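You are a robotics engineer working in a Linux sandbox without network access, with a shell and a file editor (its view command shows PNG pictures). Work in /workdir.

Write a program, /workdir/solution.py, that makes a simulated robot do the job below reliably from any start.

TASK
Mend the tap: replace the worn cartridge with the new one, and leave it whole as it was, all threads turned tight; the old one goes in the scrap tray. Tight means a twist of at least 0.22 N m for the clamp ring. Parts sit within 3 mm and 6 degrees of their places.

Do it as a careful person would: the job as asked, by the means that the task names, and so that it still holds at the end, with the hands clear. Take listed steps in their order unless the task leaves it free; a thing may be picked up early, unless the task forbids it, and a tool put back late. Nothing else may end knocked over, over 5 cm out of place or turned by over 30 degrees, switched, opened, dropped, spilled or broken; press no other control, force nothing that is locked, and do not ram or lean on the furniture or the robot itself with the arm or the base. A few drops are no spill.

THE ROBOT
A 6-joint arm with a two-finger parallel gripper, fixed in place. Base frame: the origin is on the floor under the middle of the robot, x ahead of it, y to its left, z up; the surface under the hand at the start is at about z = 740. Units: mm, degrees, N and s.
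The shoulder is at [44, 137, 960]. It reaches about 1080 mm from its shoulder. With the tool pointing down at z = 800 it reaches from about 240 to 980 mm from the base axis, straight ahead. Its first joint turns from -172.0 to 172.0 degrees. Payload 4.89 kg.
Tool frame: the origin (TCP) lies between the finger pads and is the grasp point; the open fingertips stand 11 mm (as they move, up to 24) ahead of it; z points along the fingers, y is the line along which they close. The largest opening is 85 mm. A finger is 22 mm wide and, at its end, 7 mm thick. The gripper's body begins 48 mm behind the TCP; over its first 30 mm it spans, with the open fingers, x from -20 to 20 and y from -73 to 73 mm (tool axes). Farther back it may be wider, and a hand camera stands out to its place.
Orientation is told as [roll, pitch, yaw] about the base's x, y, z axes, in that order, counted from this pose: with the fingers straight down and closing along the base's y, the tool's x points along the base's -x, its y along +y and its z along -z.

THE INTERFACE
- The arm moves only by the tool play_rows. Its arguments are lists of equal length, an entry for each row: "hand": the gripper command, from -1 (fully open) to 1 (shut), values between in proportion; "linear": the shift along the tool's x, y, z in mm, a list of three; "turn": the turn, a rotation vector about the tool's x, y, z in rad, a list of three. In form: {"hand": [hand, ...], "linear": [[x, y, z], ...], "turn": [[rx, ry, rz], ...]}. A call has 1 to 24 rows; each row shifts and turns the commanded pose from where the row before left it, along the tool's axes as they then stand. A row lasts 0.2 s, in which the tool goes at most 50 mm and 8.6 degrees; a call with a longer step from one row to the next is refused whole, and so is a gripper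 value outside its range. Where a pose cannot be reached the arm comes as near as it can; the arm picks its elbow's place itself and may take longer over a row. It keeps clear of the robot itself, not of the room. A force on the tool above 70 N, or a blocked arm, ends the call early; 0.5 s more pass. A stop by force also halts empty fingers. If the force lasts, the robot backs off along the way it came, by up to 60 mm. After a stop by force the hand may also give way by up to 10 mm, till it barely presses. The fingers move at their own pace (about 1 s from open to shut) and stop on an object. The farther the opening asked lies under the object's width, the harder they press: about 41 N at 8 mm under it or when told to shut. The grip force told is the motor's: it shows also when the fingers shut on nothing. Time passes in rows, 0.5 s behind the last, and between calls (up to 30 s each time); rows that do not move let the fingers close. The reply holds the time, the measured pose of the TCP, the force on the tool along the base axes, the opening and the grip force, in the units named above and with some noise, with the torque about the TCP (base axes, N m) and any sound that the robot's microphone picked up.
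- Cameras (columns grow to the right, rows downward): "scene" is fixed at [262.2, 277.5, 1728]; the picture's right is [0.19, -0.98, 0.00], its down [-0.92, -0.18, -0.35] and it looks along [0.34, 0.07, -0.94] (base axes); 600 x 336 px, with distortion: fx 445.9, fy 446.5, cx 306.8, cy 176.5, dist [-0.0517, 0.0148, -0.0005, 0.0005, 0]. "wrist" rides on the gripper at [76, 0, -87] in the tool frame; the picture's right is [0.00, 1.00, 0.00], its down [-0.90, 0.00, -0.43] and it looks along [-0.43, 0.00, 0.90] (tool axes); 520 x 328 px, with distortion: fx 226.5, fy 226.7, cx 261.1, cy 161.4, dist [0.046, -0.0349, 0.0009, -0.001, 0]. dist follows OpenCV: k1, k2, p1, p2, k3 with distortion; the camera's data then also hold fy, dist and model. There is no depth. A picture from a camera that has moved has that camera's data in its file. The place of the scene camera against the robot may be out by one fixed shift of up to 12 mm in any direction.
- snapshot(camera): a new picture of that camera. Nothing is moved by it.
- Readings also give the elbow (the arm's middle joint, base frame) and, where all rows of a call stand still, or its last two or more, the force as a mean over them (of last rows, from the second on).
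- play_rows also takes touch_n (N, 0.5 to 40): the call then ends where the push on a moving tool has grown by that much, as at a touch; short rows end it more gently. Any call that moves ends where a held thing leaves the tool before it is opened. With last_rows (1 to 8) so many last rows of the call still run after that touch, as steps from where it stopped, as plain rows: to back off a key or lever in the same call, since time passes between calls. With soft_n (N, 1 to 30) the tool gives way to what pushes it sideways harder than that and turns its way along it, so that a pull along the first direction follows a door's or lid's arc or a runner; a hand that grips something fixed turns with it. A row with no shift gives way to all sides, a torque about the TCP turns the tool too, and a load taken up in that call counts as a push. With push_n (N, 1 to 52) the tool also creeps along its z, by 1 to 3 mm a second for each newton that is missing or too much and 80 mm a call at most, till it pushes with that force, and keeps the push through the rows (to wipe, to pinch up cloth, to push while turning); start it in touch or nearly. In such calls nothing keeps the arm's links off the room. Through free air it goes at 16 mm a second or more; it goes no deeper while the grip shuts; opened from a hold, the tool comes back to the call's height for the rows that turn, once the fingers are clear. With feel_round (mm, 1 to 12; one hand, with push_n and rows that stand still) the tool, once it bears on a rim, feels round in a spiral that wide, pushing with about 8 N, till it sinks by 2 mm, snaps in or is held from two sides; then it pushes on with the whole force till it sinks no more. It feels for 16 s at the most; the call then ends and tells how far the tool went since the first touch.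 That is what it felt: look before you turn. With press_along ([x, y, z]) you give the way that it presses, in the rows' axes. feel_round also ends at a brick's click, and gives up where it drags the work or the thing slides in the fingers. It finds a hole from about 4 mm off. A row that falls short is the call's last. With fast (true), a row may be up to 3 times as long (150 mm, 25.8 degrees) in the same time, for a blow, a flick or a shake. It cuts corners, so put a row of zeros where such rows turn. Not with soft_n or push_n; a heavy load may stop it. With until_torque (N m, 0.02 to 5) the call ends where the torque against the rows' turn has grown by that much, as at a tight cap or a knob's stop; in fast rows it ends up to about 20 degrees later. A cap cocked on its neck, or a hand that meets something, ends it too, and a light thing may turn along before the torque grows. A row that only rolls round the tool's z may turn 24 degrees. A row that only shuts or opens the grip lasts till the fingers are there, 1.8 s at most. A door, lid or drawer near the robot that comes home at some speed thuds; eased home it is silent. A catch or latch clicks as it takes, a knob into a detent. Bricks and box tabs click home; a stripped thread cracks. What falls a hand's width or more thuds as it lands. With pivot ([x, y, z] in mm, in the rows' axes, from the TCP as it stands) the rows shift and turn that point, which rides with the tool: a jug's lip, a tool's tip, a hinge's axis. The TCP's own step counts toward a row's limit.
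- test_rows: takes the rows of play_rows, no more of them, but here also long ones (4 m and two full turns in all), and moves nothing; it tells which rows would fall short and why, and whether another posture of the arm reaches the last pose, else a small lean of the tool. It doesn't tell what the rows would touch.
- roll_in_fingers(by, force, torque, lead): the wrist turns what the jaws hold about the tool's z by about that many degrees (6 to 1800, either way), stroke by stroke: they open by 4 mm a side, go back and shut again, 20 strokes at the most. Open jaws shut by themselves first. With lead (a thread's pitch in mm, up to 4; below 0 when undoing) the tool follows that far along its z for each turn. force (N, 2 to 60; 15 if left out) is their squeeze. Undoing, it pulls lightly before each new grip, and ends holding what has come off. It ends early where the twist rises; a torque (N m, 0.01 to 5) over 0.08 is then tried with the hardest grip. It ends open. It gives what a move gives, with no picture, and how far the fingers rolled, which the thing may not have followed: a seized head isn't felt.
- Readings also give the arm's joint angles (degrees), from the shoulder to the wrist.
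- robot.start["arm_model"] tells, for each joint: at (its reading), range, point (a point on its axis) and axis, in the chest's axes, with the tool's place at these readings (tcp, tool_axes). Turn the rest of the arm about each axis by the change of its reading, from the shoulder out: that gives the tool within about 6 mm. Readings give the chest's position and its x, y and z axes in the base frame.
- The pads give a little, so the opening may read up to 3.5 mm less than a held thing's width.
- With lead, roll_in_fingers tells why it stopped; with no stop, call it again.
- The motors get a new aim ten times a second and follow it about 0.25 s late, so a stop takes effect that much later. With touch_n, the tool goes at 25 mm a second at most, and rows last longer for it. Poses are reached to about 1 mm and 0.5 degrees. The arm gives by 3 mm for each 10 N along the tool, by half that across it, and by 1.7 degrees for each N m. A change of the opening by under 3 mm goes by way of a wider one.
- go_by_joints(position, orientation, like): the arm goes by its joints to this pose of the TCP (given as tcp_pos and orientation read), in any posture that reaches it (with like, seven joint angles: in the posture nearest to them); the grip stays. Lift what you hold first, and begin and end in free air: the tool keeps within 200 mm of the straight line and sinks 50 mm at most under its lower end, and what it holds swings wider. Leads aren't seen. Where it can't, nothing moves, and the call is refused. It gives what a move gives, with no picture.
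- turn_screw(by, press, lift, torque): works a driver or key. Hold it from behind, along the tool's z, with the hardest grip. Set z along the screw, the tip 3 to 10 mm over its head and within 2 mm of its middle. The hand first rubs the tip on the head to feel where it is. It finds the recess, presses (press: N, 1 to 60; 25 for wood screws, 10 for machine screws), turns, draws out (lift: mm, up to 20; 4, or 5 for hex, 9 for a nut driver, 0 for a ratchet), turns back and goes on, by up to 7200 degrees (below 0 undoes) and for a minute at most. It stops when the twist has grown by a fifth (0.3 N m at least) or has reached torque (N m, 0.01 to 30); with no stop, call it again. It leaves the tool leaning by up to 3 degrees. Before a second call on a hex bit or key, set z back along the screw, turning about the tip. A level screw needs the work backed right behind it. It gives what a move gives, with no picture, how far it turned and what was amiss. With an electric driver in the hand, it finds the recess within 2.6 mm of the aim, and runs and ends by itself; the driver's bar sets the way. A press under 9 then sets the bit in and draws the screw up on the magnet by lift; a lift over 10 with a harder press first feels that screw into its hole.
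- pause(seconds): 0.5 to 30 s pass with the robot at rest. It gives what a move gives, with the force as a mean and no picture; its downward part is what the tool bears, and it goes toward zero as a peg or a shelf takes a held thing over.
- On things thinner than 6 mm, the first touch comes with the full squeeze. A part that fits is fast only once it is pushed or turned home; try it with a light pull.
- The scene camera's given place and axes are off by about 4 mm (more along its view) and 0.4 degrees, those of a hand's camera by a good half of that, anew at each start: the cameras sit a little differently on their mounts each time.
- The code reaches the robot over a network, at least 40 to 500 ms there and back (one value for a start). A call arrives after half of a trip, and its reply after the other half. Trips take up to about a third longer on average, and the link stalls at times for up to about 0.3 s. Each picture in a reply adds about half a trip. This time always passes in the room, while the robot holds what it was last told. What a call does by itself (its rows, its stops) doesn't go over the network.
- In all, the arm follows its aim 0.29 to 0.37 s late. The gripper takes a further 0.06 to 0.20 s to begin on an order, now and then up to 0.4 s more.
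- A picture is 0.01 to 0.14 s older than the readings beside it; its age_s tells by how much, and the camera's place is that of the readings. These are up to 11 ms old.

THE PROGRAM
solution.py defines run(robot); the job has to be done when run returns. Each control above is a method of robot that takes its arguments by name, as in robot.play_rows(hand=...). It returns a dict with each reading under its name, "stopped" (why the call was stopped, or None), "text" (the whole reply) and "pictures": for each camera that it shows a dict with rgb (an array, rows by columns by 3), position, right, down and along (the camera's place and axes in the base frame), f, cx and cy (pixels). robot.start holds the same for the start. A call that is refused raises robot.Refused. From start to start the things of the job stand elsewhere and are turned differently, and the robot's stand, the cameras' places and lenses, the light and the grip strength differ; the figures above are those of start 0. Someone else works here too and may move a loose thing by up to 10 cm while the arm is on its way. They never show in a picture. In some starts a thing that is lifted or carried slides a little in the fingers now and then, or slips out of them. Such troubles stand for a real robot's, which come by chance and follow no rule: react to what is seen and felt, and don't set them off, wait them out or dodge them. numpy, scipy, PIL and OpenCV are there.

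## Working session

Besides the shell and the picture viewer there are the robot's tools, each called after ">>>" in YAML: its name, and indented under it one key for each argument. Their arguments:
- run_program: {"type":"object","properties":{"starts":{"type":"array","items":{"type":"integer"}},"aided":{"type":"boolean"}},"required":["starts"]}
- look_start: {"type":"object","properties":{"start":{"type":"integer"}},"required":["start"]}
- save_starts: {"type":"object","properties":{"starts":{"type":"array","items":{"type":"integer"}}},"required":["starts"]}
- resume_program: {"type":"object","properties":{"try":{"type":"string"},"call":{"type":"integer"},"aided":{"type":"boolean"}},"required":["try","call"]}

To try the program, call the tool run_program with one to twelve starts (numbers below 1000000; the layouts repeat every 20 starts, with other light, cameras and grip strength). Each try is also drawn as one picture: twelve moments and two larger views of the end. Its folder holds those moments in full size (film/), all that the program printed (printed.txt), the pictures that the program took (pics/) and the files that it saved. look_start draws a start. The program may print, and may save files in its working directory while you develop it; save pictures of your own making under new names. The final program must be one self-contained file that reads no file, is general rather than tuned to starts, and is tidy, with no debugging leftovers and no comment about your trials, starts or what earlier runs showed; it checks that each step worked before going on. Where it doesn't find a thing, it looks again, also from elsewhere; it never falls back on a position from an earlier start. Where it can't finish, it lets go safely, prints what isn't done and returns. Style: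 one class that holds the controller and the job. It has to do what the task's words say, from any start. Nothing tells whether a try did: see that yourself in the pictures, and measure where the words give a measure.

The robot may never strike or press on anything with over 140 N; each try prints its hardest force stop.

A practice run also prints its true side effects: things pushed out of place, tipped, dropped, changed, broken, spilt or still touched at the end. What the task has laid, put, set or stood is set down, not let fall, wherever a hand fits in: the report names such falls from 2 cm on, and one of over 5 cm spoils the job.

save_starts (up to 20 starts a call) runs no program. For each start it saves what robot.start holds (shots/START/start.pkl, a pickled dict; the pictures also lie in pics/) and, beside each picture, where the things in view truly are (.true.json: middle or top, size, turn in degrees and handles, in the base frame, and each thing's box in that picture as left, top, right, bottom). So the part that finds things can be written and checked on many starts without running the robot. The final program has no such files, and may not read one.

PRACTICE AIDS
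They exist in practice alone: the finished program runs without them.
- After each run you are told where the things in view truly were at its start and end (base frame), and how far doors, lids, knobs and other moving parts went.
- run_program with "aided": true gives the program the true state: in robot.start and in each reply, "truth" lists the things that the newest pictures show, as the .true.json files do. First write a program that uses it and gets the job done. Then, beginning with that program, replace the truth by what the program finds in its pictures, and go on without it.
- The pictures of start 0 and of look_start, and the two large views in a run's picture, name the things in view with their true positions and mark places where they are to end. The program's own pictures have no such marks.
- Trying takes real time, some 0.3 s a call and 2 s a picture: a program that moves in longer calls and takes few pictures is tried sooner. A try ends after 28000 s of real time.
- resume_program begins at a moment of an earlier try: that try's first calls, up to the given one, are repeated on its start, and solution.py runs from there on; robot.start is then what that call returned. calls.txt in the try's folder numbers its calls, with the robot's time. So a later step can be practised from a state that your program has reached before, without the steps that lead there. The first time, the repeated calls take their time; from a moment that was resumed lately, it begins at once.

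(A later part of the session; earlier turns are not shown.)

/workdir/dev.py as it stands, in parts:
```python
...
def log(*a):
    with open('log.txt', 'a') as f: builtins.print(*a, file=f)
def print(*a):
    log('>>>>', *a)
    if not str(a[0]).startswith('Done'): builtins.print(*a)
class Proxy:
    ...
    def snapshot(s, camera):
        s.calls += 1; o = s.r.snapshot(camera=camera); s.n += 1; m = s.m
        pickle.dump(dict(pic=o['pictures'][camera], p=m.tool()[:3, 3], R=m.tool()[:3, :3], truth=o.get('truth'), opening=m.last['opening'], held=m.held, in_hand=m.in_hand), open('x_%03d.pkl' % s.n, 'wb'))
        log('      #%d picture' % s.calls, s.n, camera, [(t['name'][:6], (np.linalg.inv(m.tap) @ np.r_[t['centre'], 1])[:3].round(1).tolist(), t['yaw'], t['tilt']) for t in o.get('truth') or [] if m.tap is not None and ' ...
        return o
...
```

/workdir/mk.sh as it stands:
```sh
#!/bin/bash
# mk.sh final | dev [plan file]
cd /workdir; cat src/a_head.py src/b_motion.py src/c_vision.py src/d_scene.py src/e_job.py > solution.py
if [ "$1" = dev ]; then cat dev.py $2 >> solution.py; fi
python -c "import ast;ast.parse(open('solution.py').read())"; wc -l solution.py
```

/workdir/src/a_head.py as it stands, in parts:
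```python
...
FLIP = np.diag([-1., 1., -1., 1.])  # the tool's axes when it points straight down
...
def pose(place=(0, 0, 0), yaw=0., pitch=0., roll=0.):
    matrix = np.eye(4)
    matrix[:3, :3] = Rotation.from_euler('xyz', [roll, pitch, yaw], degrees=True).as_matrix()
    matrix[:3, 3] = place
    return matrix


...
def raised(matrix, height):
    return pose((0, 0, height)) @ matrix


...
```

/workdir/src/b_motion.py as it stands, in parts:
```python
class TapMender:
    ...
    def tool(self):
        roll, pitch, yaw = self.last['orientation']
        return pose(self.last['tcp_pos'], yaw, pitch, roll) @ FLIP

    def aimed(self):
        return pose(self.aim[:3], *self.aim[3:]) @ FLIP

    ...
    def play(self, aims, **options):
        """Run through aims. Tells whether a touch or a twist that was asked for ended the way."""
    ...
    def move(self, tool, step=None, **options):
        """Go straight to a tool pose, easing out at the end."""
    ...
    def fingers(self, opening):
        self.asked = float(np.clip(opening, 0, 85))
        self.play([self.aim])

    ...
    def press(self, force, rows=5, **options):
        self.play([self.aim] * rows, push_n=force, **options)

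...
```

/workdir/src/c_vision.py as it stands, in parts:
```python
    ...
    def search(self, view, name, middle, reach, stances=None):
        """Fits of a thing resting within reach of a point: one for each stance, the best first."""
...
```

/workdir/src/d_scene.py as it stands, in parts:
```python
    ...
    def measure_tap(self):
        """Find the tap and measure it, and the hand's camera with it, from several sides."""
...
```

```bash
cd /workdir; sed -n '/Done: fit the dome/,$p' runs/019_start69/log.txt | grep -v "test: short" | sed -E "s/\[\('new ca.*\('tap le'/[(tap le/; s/\[\('dome c.*\('tap le'/[(tap le/" | cut -c1-200 | sed -n '8,26p'; grep -h "snap" runs/019_start*/log.txt | cut -c1-150 | head -30
```

```text
    choose 0 of 6 room 27
      #248 6  t 540.0 [-159.6    0.2   67.7] [0.2, 0.3, 0.5] F [0.4, 0.8, -0.6] Tz -0.01 w 58.2 0.0 
      #249 picture 33 wrist [(tap le, [-192.6, 0.3, 11.9], -90.0, 0), ('worn c', [17.5, -309.6, 35.9], -90.0, 0)]
     refine lever 1  0.67 [-161.5   -0.2    0. ] yaw 0.7 tilt 0 px 2.5
      #250 9 {'touch_n': 7} t 543.7 [-162.4   -0.8   22.4] [0.2, 0.3, 0.5] F [-0.4, 0.1, 0.7] Tz 0.02 w 58.2 0.0 
      #251 1  t 546.0 [-162.4   -0.8   22.4] [0.1, 0.3, 0.5] F [0.3, -0.5, -0.2] Tz 0.0 w 42.1 8.4 
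      #252 5  t 548.2 [-161.4   -0.2   47.7] [-0.2, -0.1, 0.9] F [0.0, 0.6, -0.7] Tz 0.01 w 42.1 8.9 
      #253 8  t 550.8 [-161.7    0.2  189.8] [-0.2, -0.1, 0.9] F [0.4, -0.2, -0.8] Tz 0.0 w 42.1 8.5 
      #254 9  t 553.7 [ -0.7  -0.  189.8] [0.2, 0.0, -0.1] F [-0.4, 0.5, -0.1] Tz 0.01 w 42.1 7.9 
      #255 picture 34 wrist [(tap le, [-30.6, 0.4, 178.9], -91.0, 0), ('worn c', [17.5, -309.6, 35.9], -90.0, 0)]
     refine lever 1  0.72 [  1.2   0.2 167.2] yaw -1.4 tilt 1 px 3.5
      #256 3  t 556.1 [ -0.5   0.1 182.3] [-0.1, 0.1, 1.3] F [-0.2, -0.5, -0.9] Tz -0.03 w 42.1 8.9 
      #257 14 {'touch_n': 5} t 559.6 [ -0.1   0.3 152.2] [-0.1, 0.1, 1.3] F [0.7, -0.3, -1.3] Tz 0.03 w 42.1 8.5 ['stopped in row 13: TOUCH']
      #258 1  t 561.0 [ -0.1   0.3 152.2] [-0.1, 0.1, 1.3] F [0.0, 0.2, -1.2] Tz 0.02 w 42.1 21.2 
      #259 5 {'push_n': 8} t 563.1 [  0.    0.1 151.4] [-0.1, 0.0, 1.3] F [-2.4, -1.6, 8.2] Tz -0.03 w 42.1 21.8 
      #260 3 {'push_n': 12, 'feel_round': 5} t 571.6 [ -1.6  -0.  150.3] [-0.2, 0.0, 1.3] F [-1.1, -0.3, 0.1] Tz -0.03 w 42.1 21.8 ['the tool went since the first touch: [-1.7, 0.0, -1.1]', 'stopped i
      #261 5 {'push_n': 18} t 573.6 [ -1.6  -0.  149.4] [-0.1, -0.2, 1.3] F [-3.8, -1.1, 15.7] Tz 0.02 w 42.1 21.3 
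      #262 5 {'push_n': 26} t 575.7 [ -0.5  -0.  140.2] [-0.1, -0.4, 1.3] F [-0.7, -2.3, 18.2] Tz 0.02 w 41.6 20.9 
      #263 1  t 577.0 [ -0.4  -0.  140.3] [0.0, -0.2, 1.2] F [2.3, -1.0, 7.3] Tz -0.03 w 41.6 20.7 
      #333 14 {'touch_n': 5} t 558.2 [  0.1   0.1 113.1] [-0.1, 0.0, 45.2] F [-0.5, 0.3, 0.8] Tz -0.03 w 54.6 7.4 ['heard: snap', 'stopped in row 13: 
      #271 14 {'touch_n': 5} t 474.9 [ -0.5   0.2 106.4] [0.0, -0.3, -0.2] F [-0.1, 1.4, 3.2] Tz 0.04 w 55.2 7.5 ['heard: snap']
      #298 5 {'push_n': 18} t 521.0 [ -2.1   0.4 142.7] [-0.4, -0.8, -2.0] F [-2.7, -1.9, 4.1] Tz -0.02 w 42.0 25.7 ['heard: snap']
      #238 14 {'touch_n': 5} t 493.4 [  0.6  -0.  106.2] [-0.1, 0.0, -0.4] F [-1.1, -2.5, -1.7] Tz -0.08 w 55.9 10.1 ['heard: snap', 'stopped in row 1
      #263 5 {'push_n': 8} t 533.8 [ -1.7  -0.2 143.6] [-0.1, 0.3, 1.2] F [-9.3, 2.8, 5.2] Tz 0.0 w 42.0 31.1 ['heard: snap']
      #246 14 {'touch_n': 5} t 506.1 [  0.1   0.  105.9] [0.0, 0.1, -0.1] F [0.7, 0.5, -4.7] Tz -0.07 w 54.9 5.5 ['heard: snap', 'stopped in row 14: T
      #274 5 {'push_n': 26} t 558.3 [  0.9   0.  135.4] [0.6, -0.6, -0.4] F [-2.4, -2.0, 14.2] Tz -0.01 w 41.7 20.6 ['heard: snap']
      #234 14 {'touch_n': 5} t 519.7 [  0.6   0.3 106.6] [0.1, 0.0, -0.1] F [-0.8, -0.6, 4.3] Tz 0.04 w 55.8 6.9 ['heard: snap']
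      #306 5 {'push_n': 18} t 655.1 [ -0.3   0.5 142.2] [0.0, -0.2, 1.2] F [-4.1, -0.6, 13.5] Tz 0.01 w 42.2 21.5 ['heard: snap']
      #229 14 {'touch_n': 5} t 402.4 [ -0.    0.2 107.6] [-0.2, 0.0, 0.1] F [-0.5, -0.9, -0.9] Tz 0.01 w 56.0 11.0 ['heard: snap', 'stopped in row 14:
      #255 3 {'push_n': 12, 'feel_round': 5} t 442.9 [ -1.9  -0.1 142.8] [0.4, -1.5, 0.3] F [0.4, 0.6, 0.4] Tz -0.01 w 42.2 35.3 ['the tool went since
      #39 1  t 57.9 [  0.8  -0.  143.2] [-0.1, -0.1, 0.2] F [0.0, -2.5, 0.2] Tz 0.04 w 41.8 19.9 ['heard: snap']
      #253 14 {'touch_n': 5} t 449.1 [  0.3  -0.2 106.3] [-0.1, -0.4, 0.0] F [5.0, 1.2, -1.8] Tz -0.02 w 55.7 7.4 ['heard: snap', 'stopped in row 14: 
      #279 3 {'push_n': 12, 'feel_round': 5} t 490.1 [ -1.   -0.1 144.8] [0.6, -0.8, 1.8] F [0.1, 0.1, 0.3] Tz -0.01 w 41.9 19.3 ['the tool went since
      #259 14 {'touch_n': 5} t 520.4 [ -0.6   0.1 107.5] [-0.2, 0.0, 1.2] F [-0.8, -0.1, 0.6] Tz 0.04 w 55.7 11.3 ['heard: snap', 'stopped in row 14: 
      #282 14 {'touch_n': 5} t 561.0 [  0.6   0.1 143.8] [-0.1, 0.2, 0.3] F [1.5, 0.7, -2.0] Tz 0.04 w 41.9 15.1 ['heard: snap', 'stopped in row 14: T
      #241 5 {'push_n': 18} t 429.2 [  0.5   0.  105.2] [0.2, -0.2, 0.2] F [2.3, 0.9, 18.0] Tz -0.03 w 56.1 25.9 ['heard: snap']
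      #264 5 {'push_n': 18} t 461.9 [  1.2   0.  142.9] [-0.1, -0.2, 0.0] F [-1.1, -4.0, 17.6] Tz 0.05 w 42.1 26.1 ['heard: snap']
      #60 1  t 100.1 [ -0.1  -0.1 107.1] [0.3, -0.2, 0.0] F [0.4, 3.8, 0.2] Tz 0.01 w 55.9 28.3 ['heard: snap']
      #229 14 {'touch_n': 5} t 468.1 [ -0.1   0.  105.9] [0.2, -0.2, -0.1] F [0.6, 0.7, -0.6] Tz -0.09 w 55.7 9.7 ['heard: snap', 'stopped in row 14: 
      #257 5 {'push_n': 26} t 523.2 [ -1.2   0.2 136.1] [-0.6, -0.2, 1.5] F [0.3, -2.7, 15.4] Tz -0.02 w 41.6 29.8 ['heard: snap']
      #257 14 {'touch_n': 5} t 488.3 [ -0.   -0.  106.9] [-0.1, -0.1, -0.1] F [-2.1, -1.3, -1.4] Tz 0.0 w 55.5 11.8 ['heard: snap', 'stopped in row 14
      #283 5 {'push_n': 18} t 529.4 [ -0.   -0.  143.7] [-0.1, 0.2, 2.0] F [-5.0, -4.7, 17.4] Tz 0.01 w 42.0 31.3 ['heard: snap']
```

```bash
cd /workdir; cat > ins.py <<'E'
import sys,re,glob
# ins.py pattern part(lever|dome|ring|new)
key={'lever':'tap le','dome':'dome c','ring':'clamp ','new':'new ca'}[sys.argv[2]]
for d in sorted(glob.glob('runs/'+sys.argv[1])):
    L=open(d+'/log.txt').read().split('\n')
    for i,l in enumerate(L):
        if l.startswith('     refine '+sys.argv[2]) and 'picture' in L[i-1] and i+2<len(L) and "'touch_n': 5" in L[i+2]:
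            t=re.search(r"\('%s', (\[.*?\], [-\d.]+, \d+)\)"%key,L[i-1])
            prev=re.search(r"t [\d.]+ (\[.*?\]) (\[.*?\])",L[i-2])
            print(d[5:],'true',t and t.group(1),'tool',prev.group(1),prev.group(2),'fit',l[len(sys.argv[2])+15:])
            for m in L[i+2:i+10]:
                g=re.search(r"#\d+ (\d+) (\{.*?\})? t [\d.]+ (\[.*?\]) (\[.*?\]) F (\[.*?\]) Tz (\S+) w (\S+) (\S+)(.*)",m)
                if not g: break
                if g.group(2): print('      ',re.sub(r"[{}']|_n|_round",'',g.group(2)),g.group(3),'F',g.group(5),g.group(8),'SNAP' if 'snap' in g.group(9) else '',(re.findall(r"row \d+: (it[^,;']*)",m) or [''])[0][:40])
E
python ins.py '01[79]_*' lever
```

```text
017_start0 true [-32.9, 0.1, 179.7], -91.0, 0 tool [ -0.3   0.2 189.8] [-0.1, 0.0, 0.1] fit  0.69 [  2.9   0.9 164.1] yaw -0.2 tilt 3 px 2.7
       touch: 5 [ -0.4   0.2 154.9] F [-0.7, 0.1, -0.8] 16.0  
       push: 8 [ -0.8   0.1 146.2] F [-3.1, -1.5, -0.1] 39.3  
       push: 18 [ -0.9   0.3 144.5] F [-5.7, -1.9, 16.3] 39.8 SNAP 
017_start1 true [-32.7, 0.2, 178.0], -90.0, 4 tool [ -1.    0.7 188.8] [-2.0, -3.0, 0.2] fit  0.74 [  3.5  -0.1 164.7] yaw -1.0 tilt 2 px 3.7
       touch: 5 [ -2.5   0.8 153.5] F [-0.3, -0.6, -0.9] 9.8  
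       push: 8 [ -2.9   0.8 148.3] F [-3.8, -1.0, -0.2] 24.2  
       push: 12, feel: 5 [ -3.4   0.7 141.7] F [-0.3, -0.9, 0.9] 24.2 SNAP it sank and bears again
       push: 18 [ -3.3   0.7 141.5] F [-3.2, -1.9, 14.4] 24.0  
017_start2 true [-32.9, 0.1, 179.5], -90.0, 0 tool [ -1.3  -0.4 189.6] [0.1, 0.2, -0.1] fit  0.72 [ -0.7   0.1 166.4] yaw -0.9 tilt 1 px 1.5
       touch: 5 [  0.5   1.1 155.1] F [0.1, 0.7, -0.6] 14.1  
       push: 8 [  0.6   0.4 154. ] F [-1.3, -1.4, 6.6] 24.1  
       push: 12, feel: 5 [ -2.1  -0.2 147.9] F [0.0, -0.1, 1.1] 24.7  it sank and bears again
       push: 18 [ -1.6   0.  142.8] F [-3.3, -1.8, 15.6] 25.3 SNAP 
017_start3 true [-31.8, 1.0, 179.7], -91.0, 0 tool [  0.3   0.7 189.8] [-0.2, 0.1, 0.1] fit  0.73 [  0.5   0.6 166.2] yaw -1.9 tilt 0 px 2.5
       touch: 5 [ -0.7  -0.9 154.9] F [0.1, 0.2, -0.1] 23.0  
       push: 8 [ -0.2  -0.9 154.9] F [-3.2, 1.5, 7.3] 39.0  
       push: 12, feel: 5 [ -1.1  -0.1 144. ] F [0.0, 2.0, 0.4] 38.9 SNAP it sank and bears again
       push: 18 [ -1.1  -0.1 144. ] F [-3.0, -1.8, 15.2] 39.0  
019_start65 true [-34.5, -0.5, 180.2], -45.0, 0 tool [ -0.5  -0.9 190.3] [-0.1, -0.3, 45.0] fit  0.72 [  4.8  -0.9 163. ] yaw 1.3 tilt 4 px 1.7
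       touch: 5 [ -0.4  -0.2 150. ] F [0.5, 1.2, -1.0] 10.4  
       push: 8 [ -0.4  -0.2 149.9] F [-0.5, -1.8, 7.5] 20.4  
       push: 12, feel: 5 [ -0.5  -0.6 150. ] F [-1.7, -0.2, 0.6] 20.0  it sank and bears again
       push: 18 [  0.1  -0.6 147.4] F [-0.6, -0.2, 13.0] 20.7  
       push: 26 [  0.8  -0.3 138.7] F [-1.7, -0.5, 16.2] 19.7  
019_start66 true [-31.8, -1.1, 174.1], -89.0, 6 tool [ -0.4   0.2 189.6] [0.0, 0.0, -0.1] fit  0.77 [  7.9  -1.1 159. ] yaw 1.6 tilt 4 px 2.9
       touch: 5 [  1.5  -0.4 156.6] F [0.2, -0.4, -1.4] 8.4  
       push: 8 [  0.5  -0.  154. ] F [-1.4, -1.3, 5.8] 25.1  
       push: 12, feel: 5 [ -2.2   0.6 149.5] F [0.8, -0.4, 0.4] 24.6  it sank and bears again
       push: 18 [ -2.1   0.4 142.7] F [-2.7, -1.9, 4.1] 25.7 SNAP 
019_start67 true [-31.0, 0.9, 179.5], -90.0, 0 tool [  0.4   0.4 189.7] [0.1, 0.0, 0.2] fit  0.74 [  2.1   0.7 166.5] yaw -1.1 tilt 2 px 1.8
       touch: 5 [ -1.3  -0.9 147.1] F [-3.2, 0.3, -0.7] 12.6  
       push: 8 [ -1.7  -0.2 143.6] F [-9.3, 2.8, 5.2] 31.1 SNAP 
       push: 18 [ -1.   -0.2 142.1] F [-9.9, -0.4, 17.3] 30.8  
019_start68 true [-33.7, 1.1, 178.0], -91.0, 0 tool [  0.    0.2 189.3] [0.0, 0.2, 0.0] fit  0.77 [  3.4  -0.1 161.5] yaw 0.7 tilt 4 px 1.8
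       touch: 5 [  0.1   0.4 150.8] F [-0.3, 0.0, -1.4] 9.1  
       push: 8 [  0.1   0.5 150.4] F [-2.1, -1.4, 4.8] 21.8  
       push: 12, feel: 5 [  0.    0.1 150.3] F [1.4, 1.2, 0.3] 20.9  it sank and bears again
       push: 18 [  0.1  -0.3 149.4] F [-3.3, -1.3, 15.9] 21.5  
       push: 26 [  0.9   0.  135.4] F [-2.4, -2.0, 14.2] 20.6 SNAP 
019_start69 true [-30.6, 0.4, 178.9], -91.0, 0 tool [ -0.7  -0.  189.8] [0.2, 0.0, -0.1] fit  0.72 [  1.2   0.2 167.2] yaw -1.4 tilt 1 px 3.5
       touch: 5 [ -0.1   0.3 152.2] F [0.7, -0.3, -1.3] 8.5  
       push: 8 [  0.    0.1 151.4] F [-2.4, -1.6, 8.2] 21.8  
       push: 12, feel: 5 [ -1.6  -0.  150.3] F [-1.1, -0.3, 0.1] 21.8  it sank and bears again
       push: 18 [ -1.6  -0.  149.4] F [-3.8, -1.1, 15.7] 21.3  
       push: 26 [ -0.5  -0.  140.2] F [-0.7, -2.3, 18.2] 20.9  
019_start69 true [-32.6, 0.4, 178.9], -91.0, 0 tool [ -0.5  -0.3 190.2] [-0.1, -0.1, -0.3] fit  0.71 [ -0.3  -0.7 166.9] yaw -1.5 tilt 0 px 0.7
       touch: 5 [ -0.2   0.1 154.3] F [-1.1, -0.5, -1.6] 8.4  
       push: 8 [ -0.7  -0.1 145.3] F [-3.9, -0.3, 1.6] 21.4  
       push: 18 [ -0.3   0.5 142.2] F [-4.1, -0.6, 13.5] 21.5 SNAP 
019_start70 true [-32.7, 0.8, 180.8], -89.0, 0 tool [ -0.7   1.2 189.5] [0.2, -0.1, 0.3] fit  0.70 [ -0.8   1.8 167.5] yaw 0.0 tilt 2 px 1.3
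       touch: 5 [ -0.   -0.1 154.5] F [-0.1, -0.3, -0.7] 14.6  
       push: 8 [ -0.2  -0.  153.8] F [-3.0, -0.2, 7.6] 35.4  
       push: 12, feel: 5 [ -1.9  -0.1 142.8] F [0.4, 0.6, 0.4] 35.3 SNAP it sank and bears again
       push: 18 [ -1.9  -0.1 142.6] F [-4.0, -1.8, 17.2] 35.7  
019_start71 true [-31.9, 1.1, 178.7], -91.0, 0 tool [  0.2   0.4 189.8] [-0.3, -0.1, 0.1] fit  0.74 [  1.2  -0.  164.7] yaw -1.4 tilt 1 px 1.3
       touch: 5 [  0.1   0.9 156.5] F [-0.7, 0.5, -1.2] 10.2  
       push: 8 [ -0.3   0.2 154.9] F [-1.9, -1.5, 7.1] 19.1  
       push: 12, feel: 5 [ -1.   -0.1 144.8] F [0.1, 0.1, 0.3] 19.3 SNAP it sank and bears again
       push: 18 [ -0.8  -0.3 142.7] F [-3.9, -1.1, 15.0] 19.3  
019_start72 true [-33.9, 2.3, 180.3], -91.0, 0 tool [  0.1   0.8 189.5] [0.2, 0.0, 0.8] fit  0.70 [  0.3   1.  165.3] yaw 0.3 tilt 3 px 2.6
       touch: 5 [  0.6   0.1 143.8] F [1.5, 0.7, -2.0] 15.1 SNAP 
       push: 8 [  0.6   0.1 143.9] F [0.2, 0.2, 5.9] 38.2  
       push: 18 [  0.5  -0.  143.8] F [-4.7, 1.4, 18.8] 37.8  
019_start73 true [-34.9, 0.3, 178.9], -90.0, 0 tool [  0.2   0.3 189.3] [-0.1, 0.2, 0.0] fit  0.71 [  4.8  -0.4 160.8] yaw -0.0 tilt 3 px 1.4
       touch: 5 [  1.1   0.2 152.6] F [1.5, -0.2, -1.9] 13.2  
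       push: 8 [  1.1   0.3 144.9] F [3.2, -2.3, 0.4] 26.2  
       push: 18 [  1.2   0.  142.9] F [-1.1, -4.0, 17.6] 26.1 SNAP 
019_start74 true [-31.8, 1.0, 179.8], -91.0, 0 tool [ -0.1   0.6 189.5] [0.4, 0.2, -0.2] fit  0.72 [  1.5   0.8 166.6] yaw -1.8 tilt 2 px 2.4
       touch: 5 [  1.   -1.2 154.7] F [0.1, 0.0, -1.0] 10.2  
       push: 8 [ -0.2  -0.4 152.5] F [0.0, 0.5, 7.2] 29.4  
       push: 12, feel: 5 [ -2.7   0.1 148.7] F [-1.8, -0.1, 1.5] 29.4  it sank and bears again
       push: 18 [ -2.8   0.  148.3] F [-4.8, -1.9, 16.6] 29.8  
       push: 26 [ -1.2   0.2 136.1] F [0.3, -2.7, 15.4] 29.8 SNAP 
019_start75 true [-33.8, 0.8, 181.1], -92.0, 0 tool [ -0.8   0.3 190.2] [0.2, -0.1, -0.1] fit  0.74 [ -1.5   0.8 167.6] yaw -2.2 tilt 2 px 0.4
       touch: 5 [  0.1   0.8 154. ] F [-0.8, -1.8, -1.1] 15.5  
       push: 8 [  0.1   0.5 146.1] F [-2.6, -2.2, 1.0] 30.8  
       push: 18 [ -0.   -0.  143.7] F [-5.0, -4.7, 17.4] 31.3 SNAP 
```

```bash
cd /workdir; cat > p2.py <<'E'
def plan(p, m):
    rng = np.random.default_rng(int(p.start['pictures']['scene']['f'] * 1000))
    def rel(): return (np.linalg.inv(m.tap) @ np.r_[m.last['tcp_pos'], 1])[:3]
    def truth():
        o = p.r.snapshot(camera='wrist')
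        t = [t for t in o['truth'] if 'lever' in t['name']]
        return t and ((np.linalg.inv(m.tap) @ np.r_[t[0]['centre'], 1])[:3].round(1).tolist(), t[0]['tilt'])
    def settle(goal):
        errs = []
        for _ in range(4):
            e = goal[:3, 3] - m.last['tcp_pos']; errs.append(round(float(np.hypot(*e[:2])), 1))
            if np.hypot(*e[:2]) < .25: break
            a = m.aim.copy(); a[:2] += e[:2]; m.play([a])
        return errs
    def mend():
        m.measure_tap()
        seat = m.seat('lever'); tool = raised(seat, 23) @ FLIP
        m.asked = 62; m.move(raised(tool, 46)); m.move(tool, step=5)
        for k in range(14):
            m.fingers(0); m.snapped = False
            m.move(raised(m.aimed(), 6), step=3); m.play([m.aim] * 2)
            inh = np.linalg.inv(m.tool()) @ raised(seat, m.last['tcp_pos'][2] - tool[2, 3])
            hard = k % 2
            if not hard: m.fingers(38)
            m.move(raised(m.aimed(), 24), step=8)
            off = rng.uniform(-1, 1, 2) * [2.5, 1]
            goal = seat @ pose((*off, 0)) @ np.linalg.inv(inh)
            m.move(raised(goal, 17), step=5); errs = settle(goal)
            o0 = (np.linalg.inv(seat) @ m.tool() @ inh)[:2, 3]
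            m.snapped = False; a = m.aim.copy(); a[2] = goal[2, 3] - 1
            m.play(list(np.linspace(m.aim, a, 13)[1:]), touch_n=3)
            out = ['hard' if hard else 'soft', m.last['finger_force'], errs, 'off', o0, (np.linalg.inv(seat) @ m.tool() @ inh)[:2, 3], 'touch %.1f' % rel()[2]]
            for name, force, kw in (('p5', 5, {}), ('feel', 8, dict(feel_round=4)), ('p10', 10, {})):
                if m.snapped: break
                m.press(force, rows=3 if kw else 7, **kw); out += [name, '%.1f' % rel()[2]]
            if not m.snapped:
                out += ['truth', truth()]
                m.play([np.r_[m.last['tcp_pos'], m.aim[3:]]]); m.fingers(58); out += ['open', m.snapped, truth()]
                if not m.snapped:
                    m.move(raised(tool, 40)); m.fingers(0); m.move(raised(tool, 30) @ pose((-3, 0, 0)), step=3, touch_n=4); m.press(15, rows=12)
                    out += ['top %.1f' % rel()[2], m.snapped, truth()]
                    m.move(raised(tool, 45))
                    if not m.snapped: log('RES', *out, 'FAIL'); return
            log('RES', *out, 'ok' if m.snapped else 'NO')
            m.fingers(60); m.move(tool, step=8)
    m.mend = mend
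E
./mk.sh dev p2.py
```

```text
1272 solution.py
```

>>> run_program:
  starts: [65,68,69,71,74,70]
  aided: true

```text
start 65: the program ran to its end; ended at 354 s after 230 calls; force stops 0; side effects: none; picture: runs/020_start65/film.png
truly, at the start (base frame, mm): new cartridge middle [115.0, 575.0, 773.0], turned 94.0 degrees; dome cover middle [198.0, 693.0, 837.0], turned -45.0 degrees; tap lever middle [174.0, 669.0, 874.0], turned -45.0 degrees; mixer scrap top [371.0, 716.0, 744.0], turned 150.0 degrees; scrap tray middle [371.0, 716.0, 755.0], turned 150.0 degrees
truly, at the end (base frame, mm): new cartridge middle [115.0, 575.0, 773.0], turned 94.0 degrees; dome cover middle [198.0, 693.0, 837.0], turned -45.0 degrees; tap lever middle [180.0, 665.0, 874.0], turned -33.0 degrees; scrap tray middle [371.0, 716.0, 755.0], turned 150.0 degrees; tap leaflet middle [483.0, 860.0, 873.0], turned -45.0 degrees

start 68: the program ran to its end; ended at 173 s after 97 calls; force stops 0; side effects: none; picture: runs/020_start68/film.png
truly, at the start (base frame, mm): new cartridge middle [556.0, 270.0, 773.0], turned -38.0 degrees; dome cover middle [580.0, 450.0, 837.0], turned -90.0 degrees; tap lever middle [546.0, 450.0, 874.0], turned -90.0 degrees; mixer scrap top [706.0, 312.0, 744.0], turned 177.0 degrees; scrap tray middle [706.0, 312.0, 755.0], turned 177.0 degrees
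truly, at the end (base frame, mm): new cartridge middle [556.0, 270.0, 773.0], turned -38.0 degrees; dome cover middle [580.0, 450.0, 837.0], turned -90.0 degrees; tap lever middle [548.0, 445.0, 850.0], turned -78.0 degrees; mixer scrap top [706.0, 312.0, 744.0], turned 177.0 degrees; scrap tray middle [706.0, 312.0, 755.0], turned 177.0 degrees; tap leaflet middle [914.0, 440.0, 873.0], turned -86.0 degrees

start 69: the program ran to its end; ended at 223 s after 120 calls; force stops 0; side effects: none; picture: runs/020_start69/film.png
truly, at the start (base frame, mm): new cartridge middle [541.0, 387.0, 773.0], turned 81.0 degrees; dome cover middle [630.0, 450.0, 837.0], turned -90.0 degrees; tap lever middle [596.0, 450.0, 874.0], turned -90.0 degrees; mixer scrap top [645.0, 140.0, 744.0], turned -90.0 degrees
truly, at the end (base frame, mm): new cartridge middle [525.0, 360.0, 773.0], turned 84.0 degrees; dome cover middle [630.0, 450.0, 837.0], turned -90.0 degrees; tap lever middle [554.0, 372.0, 753.0], turned -164.0 degrees; worn cartridge middle [630.0, 450.0, 841.0], turned -90.0 degrees; mixer scrap top [645.0, 140.0, 744.0], turned -90.0 degrees; tap leaflet middle [873.0, 525.0, 873.0], turned -78.0 degrees; scrap tray middle [645.0, 140.0, 755.0], turned -90.0 degrees

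start 71: the program ran to its end; ended at 199 s after 126 calls; force stops 0; side effects: none; picture: runs/020_start71/film.png
truly, at the start (base frame, mm): new cartridge middle [653.0, 264.0, 773.0], turned 110.0 degrees; dome cover middle [580.0, 350.0, 837.0], turned -90.0 degrees; tap lever middle [546.0, 350.0, 874.0], turned -90.0 degrees; mixer scrap top [595.0, 40.0, 744.0], turned -90.0 degrees
truly, at the end (base frame, mm): new cartridge middle [653.0, 264.0, 773.0], turned 110.0 degrees; dome cover middle [580.0, 350.0, 837.0], turned -90.0 degrees; tap lever middle [458.0, 546.0, 753.0], turned -47.0 degrees; worn cartridge middle [580.0, 350.0, 841.0], turned -90.0 degrees; mixer scrap top [595.0, 40.0, 744.0], turned -90.0 degrees; tap leaflet middle [855.0, 291.0, 873.0], turned -101.0 degrees; scrap tray middle [595.0, 40.0, 755.0], turned -90.0 degrees

start 74: the program ran to its end; ended at 85 s after 45 calls; force stops 0; side effects: none; picture: runs/020_start74/film.png
truly, at the start (base frame, mm): new cartridge middle [790.0, 219.0, 773.0], turned 0.0 degrees; dome cover middle [630.0, 450.0, 837.0], turned -90.0 degrees; tap lever middle [596.0, 450.0, 874.0], turned -90.0 degrees; mixer scrap top [646.0, 207.0, 744.0], turned -45.0 degrees
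truly, at the end (base frame, mm): new cartridge middle [790.0, 219.0, 773.0], turned 0.0 degrees; dome cover middle [630.0, 450.0, 837.0], turned -90.0 degrees; tap lever middle [475.0, 558.0, 753.0], turned 131.0 degrees; worn cartridge middle [630.0, 450.0, 841.0], turned -90.0 degrees; mixer scrap top [646.0, 207.0, 744.0], turned -45.0 degrees; scrap tray middle [646.0, 207.0, 755.0], turned -45.0 degrees; tap leaflet middle [949.0, 498.0, 873.0], turned -82.0 degrees

start 70: the program crashed; ended at 228 s after 155 calls; force stops 0; side effects: none; picture: runs/020_start70/film.png
truly, at the start (base frame, mm): new cartridge middle [474.0, 513.0, 773.0], turned 63.0 degrees; dome cover middle [680.0, 550.0, 837.0], turned -90.0 degrees; tap lever middle [646.0, 550.0, 874.0], turned -90.0 degrees; mixer scrap top [748.0, 387.0, 744.0], turned 7.0 degrees
truly, at the end (base frame, mm): new cartridge middle [474.0, 513.0, 773.0], turned 63.0 degrees; dome cover middle [680.0, 550.0, 837.0], turned -90.0 degrees; tap lever middle [647.0, 550.0, 851.0], turned -89.0 degrees; mixer scrap top [748.0, 387.0, 744.0], turned 7.0 degrees; scrap tray middle [748.0, 387.0, 755.0], turned 7.0 degrees; tap leaflet middle [1003.0, 493.0, 873.0], turned -95.0 degrees
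Traceback (most recent call last):
  File "solution.py", line 1225, in run
    try: m.mend()
         ~~~~~~^^
  File "solution.py", line 1268, in mend
    m.move(raised(tool, 45))
    ~~~~~~^^^^^^^^^^^^^^^^^^
  File "solution.py", line 192, in move
    return self.play([self.aim + share * way for share in shares + [1]], **options)
           ~~~~~~~~~^^^^^^^^^^^^^^^^^^^^^^^^^^^^^^^^^^^^^^^^^^^^^^^^^^^^^^^^^^^^^^^
  File "solution.py", line 180, in play
    raise RuntimeError(f'the arm was stopped ({stop})')
RuntimeError: the arm was stopped (stopped in row 3: the held thing left the tool; the commanded pose is now the measured one)
```

```bash
cd /workdir; for s in 65 68 69 71 74 70; do echo $s; grep RES runs/020_start$s/log.txt | cut -c5-250; done; grep -v "picture\|search\|test" runs/020_start74/log.txt | tail -22 | cut -c1-170
```

```text
65
soft 10.4 [0.5, 0.4, 0.8, 0.5] off [-1.1 -1.5] [-0.6 -0.9] touch 155.2 p5 149.5 feel 144.4 ok
hard 20.3 [0.7, 0.9, 0.8, 0.8] off [-1.6  0.9] [-1.   0.9] touch 155.5 p5 152.5 feel 144.3 ok
soft 10.8 [0.4, 0.4, 0.4, 0.8] off [1.5 0.2] [0.7 0.1] touch 153.9 p5 153.5 feel 142.9 ok
hard 20.6 [1.2, 0.9, 0.8, 0.9] off [0.8 0.4] [-0.2  0.5] touch 149.5 p5 145.0 feel 144.3 ok
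soft 10.6 [0.4, 0.6, 0.7, 0.8] off [0.3 1.3] [1.3 0.5] touch 154.5 p5 153.8 feel 142.7 ok
hard 21.0 [0.6, 0.6, 0.7, 0.4] off [2.1 1.1] [2. 1.] touch 155.5 p5 154.1 feel 143.5 ok
soft 11.1 [0.6, 0.7, 1.1, 0.6] off [-2.5  0.4] [-0.5  0.2] touch 154.1 p5 151.2 feel 147.5 p10 144.5 truth ([-34.5, -6.2, 125.9], 23) open False ([-34.5, -6.2, 126.9], 23) top 170.0 True ([-33.1, -6.2, 132.9], 0) ok
hard 20.7 [0.4, 0.4, 0.5, 0.7] off [-0.3  0.8] [0.1 0.4] touch 153.2 p5 143.4 feel 142.7 ok
soft 8.6 [0.9, 0.5, 0.5, 0.7] off [-1.8 -1.1] [-1.9 -0.4] touch 154.0 p5 149.1 feel 142.6 ok
hard 20.5 [1.0, 0.2] off [-0.1 -0.3] [-0.3  0.5] touch 152.3 p5 144.7 ok
soft 7.1 [1.2, 1.0, 0.6, 0.6] off [-1.9 -0.2] [-1.1  0.1] touch 153.3 p5 148.4 feel 139.7 ok
hard 20.3 [0.6, 0.6, 1.1, 0.7] off [0.1 0.1] [0.1 0.1] touch 144.9 p5 143.8 ok
soft 7.0 [0.6, 0.8, 0.8, 1.0] off [-1.8  1.1] [-1.6  0.5] touch 154.8 p5 149.0 feel 143.5 ok
hard 20.7 [0.6, 0.6, 0.6, 0.8] off [-1.9  0.6] [-1.6  0.5] touch 155.7 p5 155.3 feel 144.5 ok
68
soft 9.3 [0.4, 0.4, 1.2, 1.4] off [ 1.9 -0.5] [ 1.2 -0.7] touch 156.2 p5 154.7 feel 142.0 ok
hard 21.8 [0.5, 0.4, 0.4, 0.5] off [ 1.2 -0.3] [ 0.8 -0.7] touch 154.7 p5 154.6 feel 144.0 ok
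soft 9.3 [0.6, 0.5, 0.5, 0.7] off [-0.7 -0.3] [-0.9  0. ] touch 145.2 p5 144.4 ok
hard 22.2 [0.2] off [ 1.  -0.2] [0.8 0.1] touch 152.1 p5 142.4 ok
soft 9.7 [0.5, 0.6, 0.7, 0.8] off [-1.3 -0.6] [-0.8 -0. ] touch 151.6 p5 150.3 feel 145.4 p10 142.4 truth ([-31.8, -3.0, 114.4], 47) open False ([-31.8, -3.0, 113.4], 48) top 183.8 False ([-31.8, -3.0, 113.4], 48) FAIL
69
soft 9.2 [0.0] off [-0.8 -0.9] [-0.6 -0.5] touch 154.2 p5 148.7 feel 143.5 ok
hard 21.4 [0.4, 0.6, 0.9, 0.4] off [-1.4  0.2] [-1.6  0.3] touch 156.2 p5 155.6 feel 144.3 ok
soft 9.0 [0.8, 0.7, 0.9, 1.0] off [ 1.2 -0.1] [1.1 0.2] touch 155.5 p5 154.5 feel 143.5 ok
hard 21.9 [0.5, 0.3, 0.2] off [0.2 0.8] [0.1 0.3] touch 154.5 p5 144.2 ok
soft 9.3 [0.5, 0.7, 0.9, 0.8] off [1. 0.] [0.6 0.3] touch 143.6 p5 142.6 ok
hard 21.4 [0.7, 0.5, 0.9, 0.5] off [2.2 0.8] [1.4 1. ] touch 153.7 p5 153.2 feel 142.4 ok
soft 9.7 [0.2] off [-1.5  0.3] [-0.9  0.3] touch 153.8 p5 151.5 feel 141.5 p10 137.2 truth ([-32.9, -8.0, 119.2], 39) open False ([-75.8, -78.1, 13.2], 180) top 158.0 False ([-75.8, -78.1, 13.2], 180) FAIL
71
soft 10.7 [0.4, 0.8, 0.7, 0.9] off [-0.8 -0.3] [ 0.2 -0.7] touch 155.9 p5 147.7 feel 144.7 ok
hard 19.4 [1.1, 1.3, 0.3, 1.2] off [-1.4  1. ] [-1.   0.2] touch 154.1 p5 148.4 feel 144.2 ok
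soft 10.1 [0.7, 0.8, 0.5, 1.3] off [ 0.8 -0.5] [0.5 0.1] touch 146.2 p5 144.1 ok
hard 19.1 [0.6, 0.4, 0.9, 0.7] off [-0.2  1.7] [-0.1  0.2] touch 153.3 p5 143.5 ok
soft 10.1 [0.4, 1.0, 0.5, 0.7] off [-0.   0.4] [-0.   0.2] touch 153.1 p5 153.0 feel 142.4 ok
hard 19.8 [0.3, 1.4, 1.4, 0.8] off [1.6 0.6] [1.2 0.1] touch 156.0 p5 155.5 feel 144.7 ok
soft 10.8 [0.1] off [-1.6  0.2] [-2.6  0.2] touch 155.9 p5 153.0 feel 145.4 p10 143.7 truth ([-31.9, 6.9, 111.3], 54) open False ([-122.2, 195.7, 13.3], 180) top 158.2 False ([-122.2, 195.7, 13.3], 180) FAIL
74
soft 13.5 [1.0, 0.7, 0.8, 0.4] off [-2.7  0.3] [-2.9  0.7] touch 154.9 p5 151.3 feel 143.5 p10 140.0 truth ([-31.9, 9.7, 110.3], 58) open False ([-155.4, 107.1, 13.3], 0) top 158.2 False ([-155.4, 107.1, 13.3], 0) FAIL
70
soft 15.7 [1.0, 0.9, 0.4, 1.0] off [-0.9 -1.2] [-0.2 -1.6] touch 155.1 p5 154.7 feel 143.4 ok
hard 35.7 [1.6, 0.9, 0.7, 0.7] off [-2.  -0.6] [-1.7  0. ] touch 155.3 p5 155.4 feel 143.6 ok
soft 15.8 [0.9, 0.8, 0.3, 0.4] off [ 1.8 -0.3] [1.3 0.2] touch 155.8 p5 155.5 feel 142.4 ok
hard 36.2 [0.8, 0.5, 0.5, 0.5] off [0.6 1.2] [-0.2  0.4] touch 151.1 p5 144.6 feel 143.7 ok
soft 16.1 [0.6, 0.2] off [0.2 0.6] [0.1 0.4] touch 154.8 p5 144.7 ok
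hard 36.3 [1.0, 0.6, 0.6, 0.6] off [1.9 0. ] [ 1.9 -0.7] touch 153.2 p5 153.2 feel 141.8 ok
soft 15.2 [0.5, 0.5, 0.7, 0.6] off [-1.7  0.9] [0.1 0. ] touch 153.7 p5 144.1 ok
hard 36.0 [0.8, 1.0, 0.4, 0.4] off [-0.4  0.4] [-0.2  0.2] touch 143.7 p5 142.7 ok
      #22 1  t 35.8 [ -0.1  -0.2 143.1] [0.0, -0.1, 0.0] F [0.7, -1.0, -0.2] Tz -0.02 w 42.1 30.8 
      #23 3  t 37.4 [ -0.3   0.1 149.4] [0.0, -0.1, 0.0] F [0.1, -0.5, -1.7] Tz 0.01 w 42.1 30.2 ['heard: pop']
      #24 2  t 38.9 [ -0.3   0.1 149.6] [0.0, -0.1, 0.0] F [0.2, 0.0, -1.4] Tz -0.01 w 42.1 30.8 
      #25 1  t 40.8 [ -0.3   0.1 149.3] [0.0, -0.1, 0.0] F [0.1, -1.0, -1.9] Tz 0.03 w 42.1 12.9 
      #26 4  t 42.6 [  0.4   0.7 173.1] [0.0, -0.1, 0.0] F [0.1, 0.7, -0.1] Tz -0.03 w 42.1 13.2 
      #27 3  t 44.2 [ -2.4   1.3 161.5] [0.0, -0.2, 0.0] F [-0.9, -0.8, -0.9] Tz 0.02 w 42.1 13.2 
      #28 1  t 45.5 [ -2.6  -0.4 161.8] [0.0, -0.1, 0.0] F [-0.5, 0.6, -1.1] Tz 0.02 w 42.1 12.9 
      #29 1  t 46.7 [ -2.6  -0.5 161.8] [0.0, -0.1, 0.0] F [-0.2, 0.0, -0.2] Tz 0.0 w 42.1 13.4 
      #30 1  t 47.9 [ -2.    0.2 161.6] [0.0, -0.1, 0.0] F [0.1, 0.8, -1.1] Tz 0.0 w 42.1 12.7 
      #31 1  t 49.1 [ -3.    0.3 161.9] [0.0, -0.2, 0.0] F [0.1, 1.3, -1.2] Tz 0.01 w 42.1 13.3 
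      #32 12 {'touch_n': 3} t 51.4 [ -3.2   0.7 154.9] [0.0, -0.1, 0.0] F [0.1, 0.2, -0.6] Tz 0.01 w 42.1 13.5 ['stopped in row 7: TOUCH']
      #33 7 {'push_n': 5} t 53.8 [ -2.7  -0.1 151.3] [0.0, -0.3, -0.1] F [2.3, -2.2, 4.7] Tz -0.03 w 42.1 13.4 
      #34 3 {'push_n': 8, 'feel_round': 4} t 67.4 [ -3.3   1.7 143.5] [0.0, 0.5, 0.0] F [-1.0, -0.8, -0.2] Tz 0.0 w 40.8 10.2 ['the tool went since the first touch: [-0.6
      #35 7 {'push_n': 10} t 69.9 [ -2.8   1.5 140. ] [0.0, 0.3, 0.0] F [-1.3, -2.9, 7.1] Tz 0.02 w 40.8 9.2 
      #36 1  t 71.6 [ -2.9   1.5 139.8] [0.0, 0.4, -0.1] F [0.0, -0.4, 2.5] Tz -0.03 w 40.8 9.3 
      #37 1  t 73.2 [ -3.    1.4 137.9] [0.0, 0.5, -0.1] F [-0.7, -0.2, 0.1] Tz -0.03 w 58.4 0.1 
      #38 4  t 75.5 [  0.3  -0.  183.1] [0.0, 0.5, -0.1] F [0.2, -0.4, 0.0] Tz 0.05 w 58.4 0.0 
      #39 1  t 77.6 [  0.5  -0.  183.1] [-0.1, 0.3, -0.1] F [0.2, 0.4, -0.2] Tz -0.02 w 0.1 25.3 
      #40 4 {'touch_n': 4} t 79.4 [  2.9   0.4 172.8] [0.3, -0.1, -0.6] F [0.0, 0.7, 1.1] Tz 0.01 w 0.1 25.0 
      #41 12 {'push_n': 15} t 82.8 [  2.5   0.2 158.2] [0.3, -0.1, -0.6] F [-2.5, -1.1, 14.1] Tz -0.06 w 0.1 21.3 
      #42 4  t 85.1 [ -0.3  -0.2 184.5] [-0.1, 0.2, -0.1] F [-0.2, 0.1, -0.7] Tz 0.03 w 0.1 24.7 
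RES soft 13.5 [1.0, 0.7, 0.8, 0.4] off [-2.7  0.3] [-2.9  0.7] touch 154.9 p5 151.3 feel 143.5 p10 140.0 truth ([-31.9, 9.7, 110.3], 58) open False ([-155.4, 107.1, 13.3]
```

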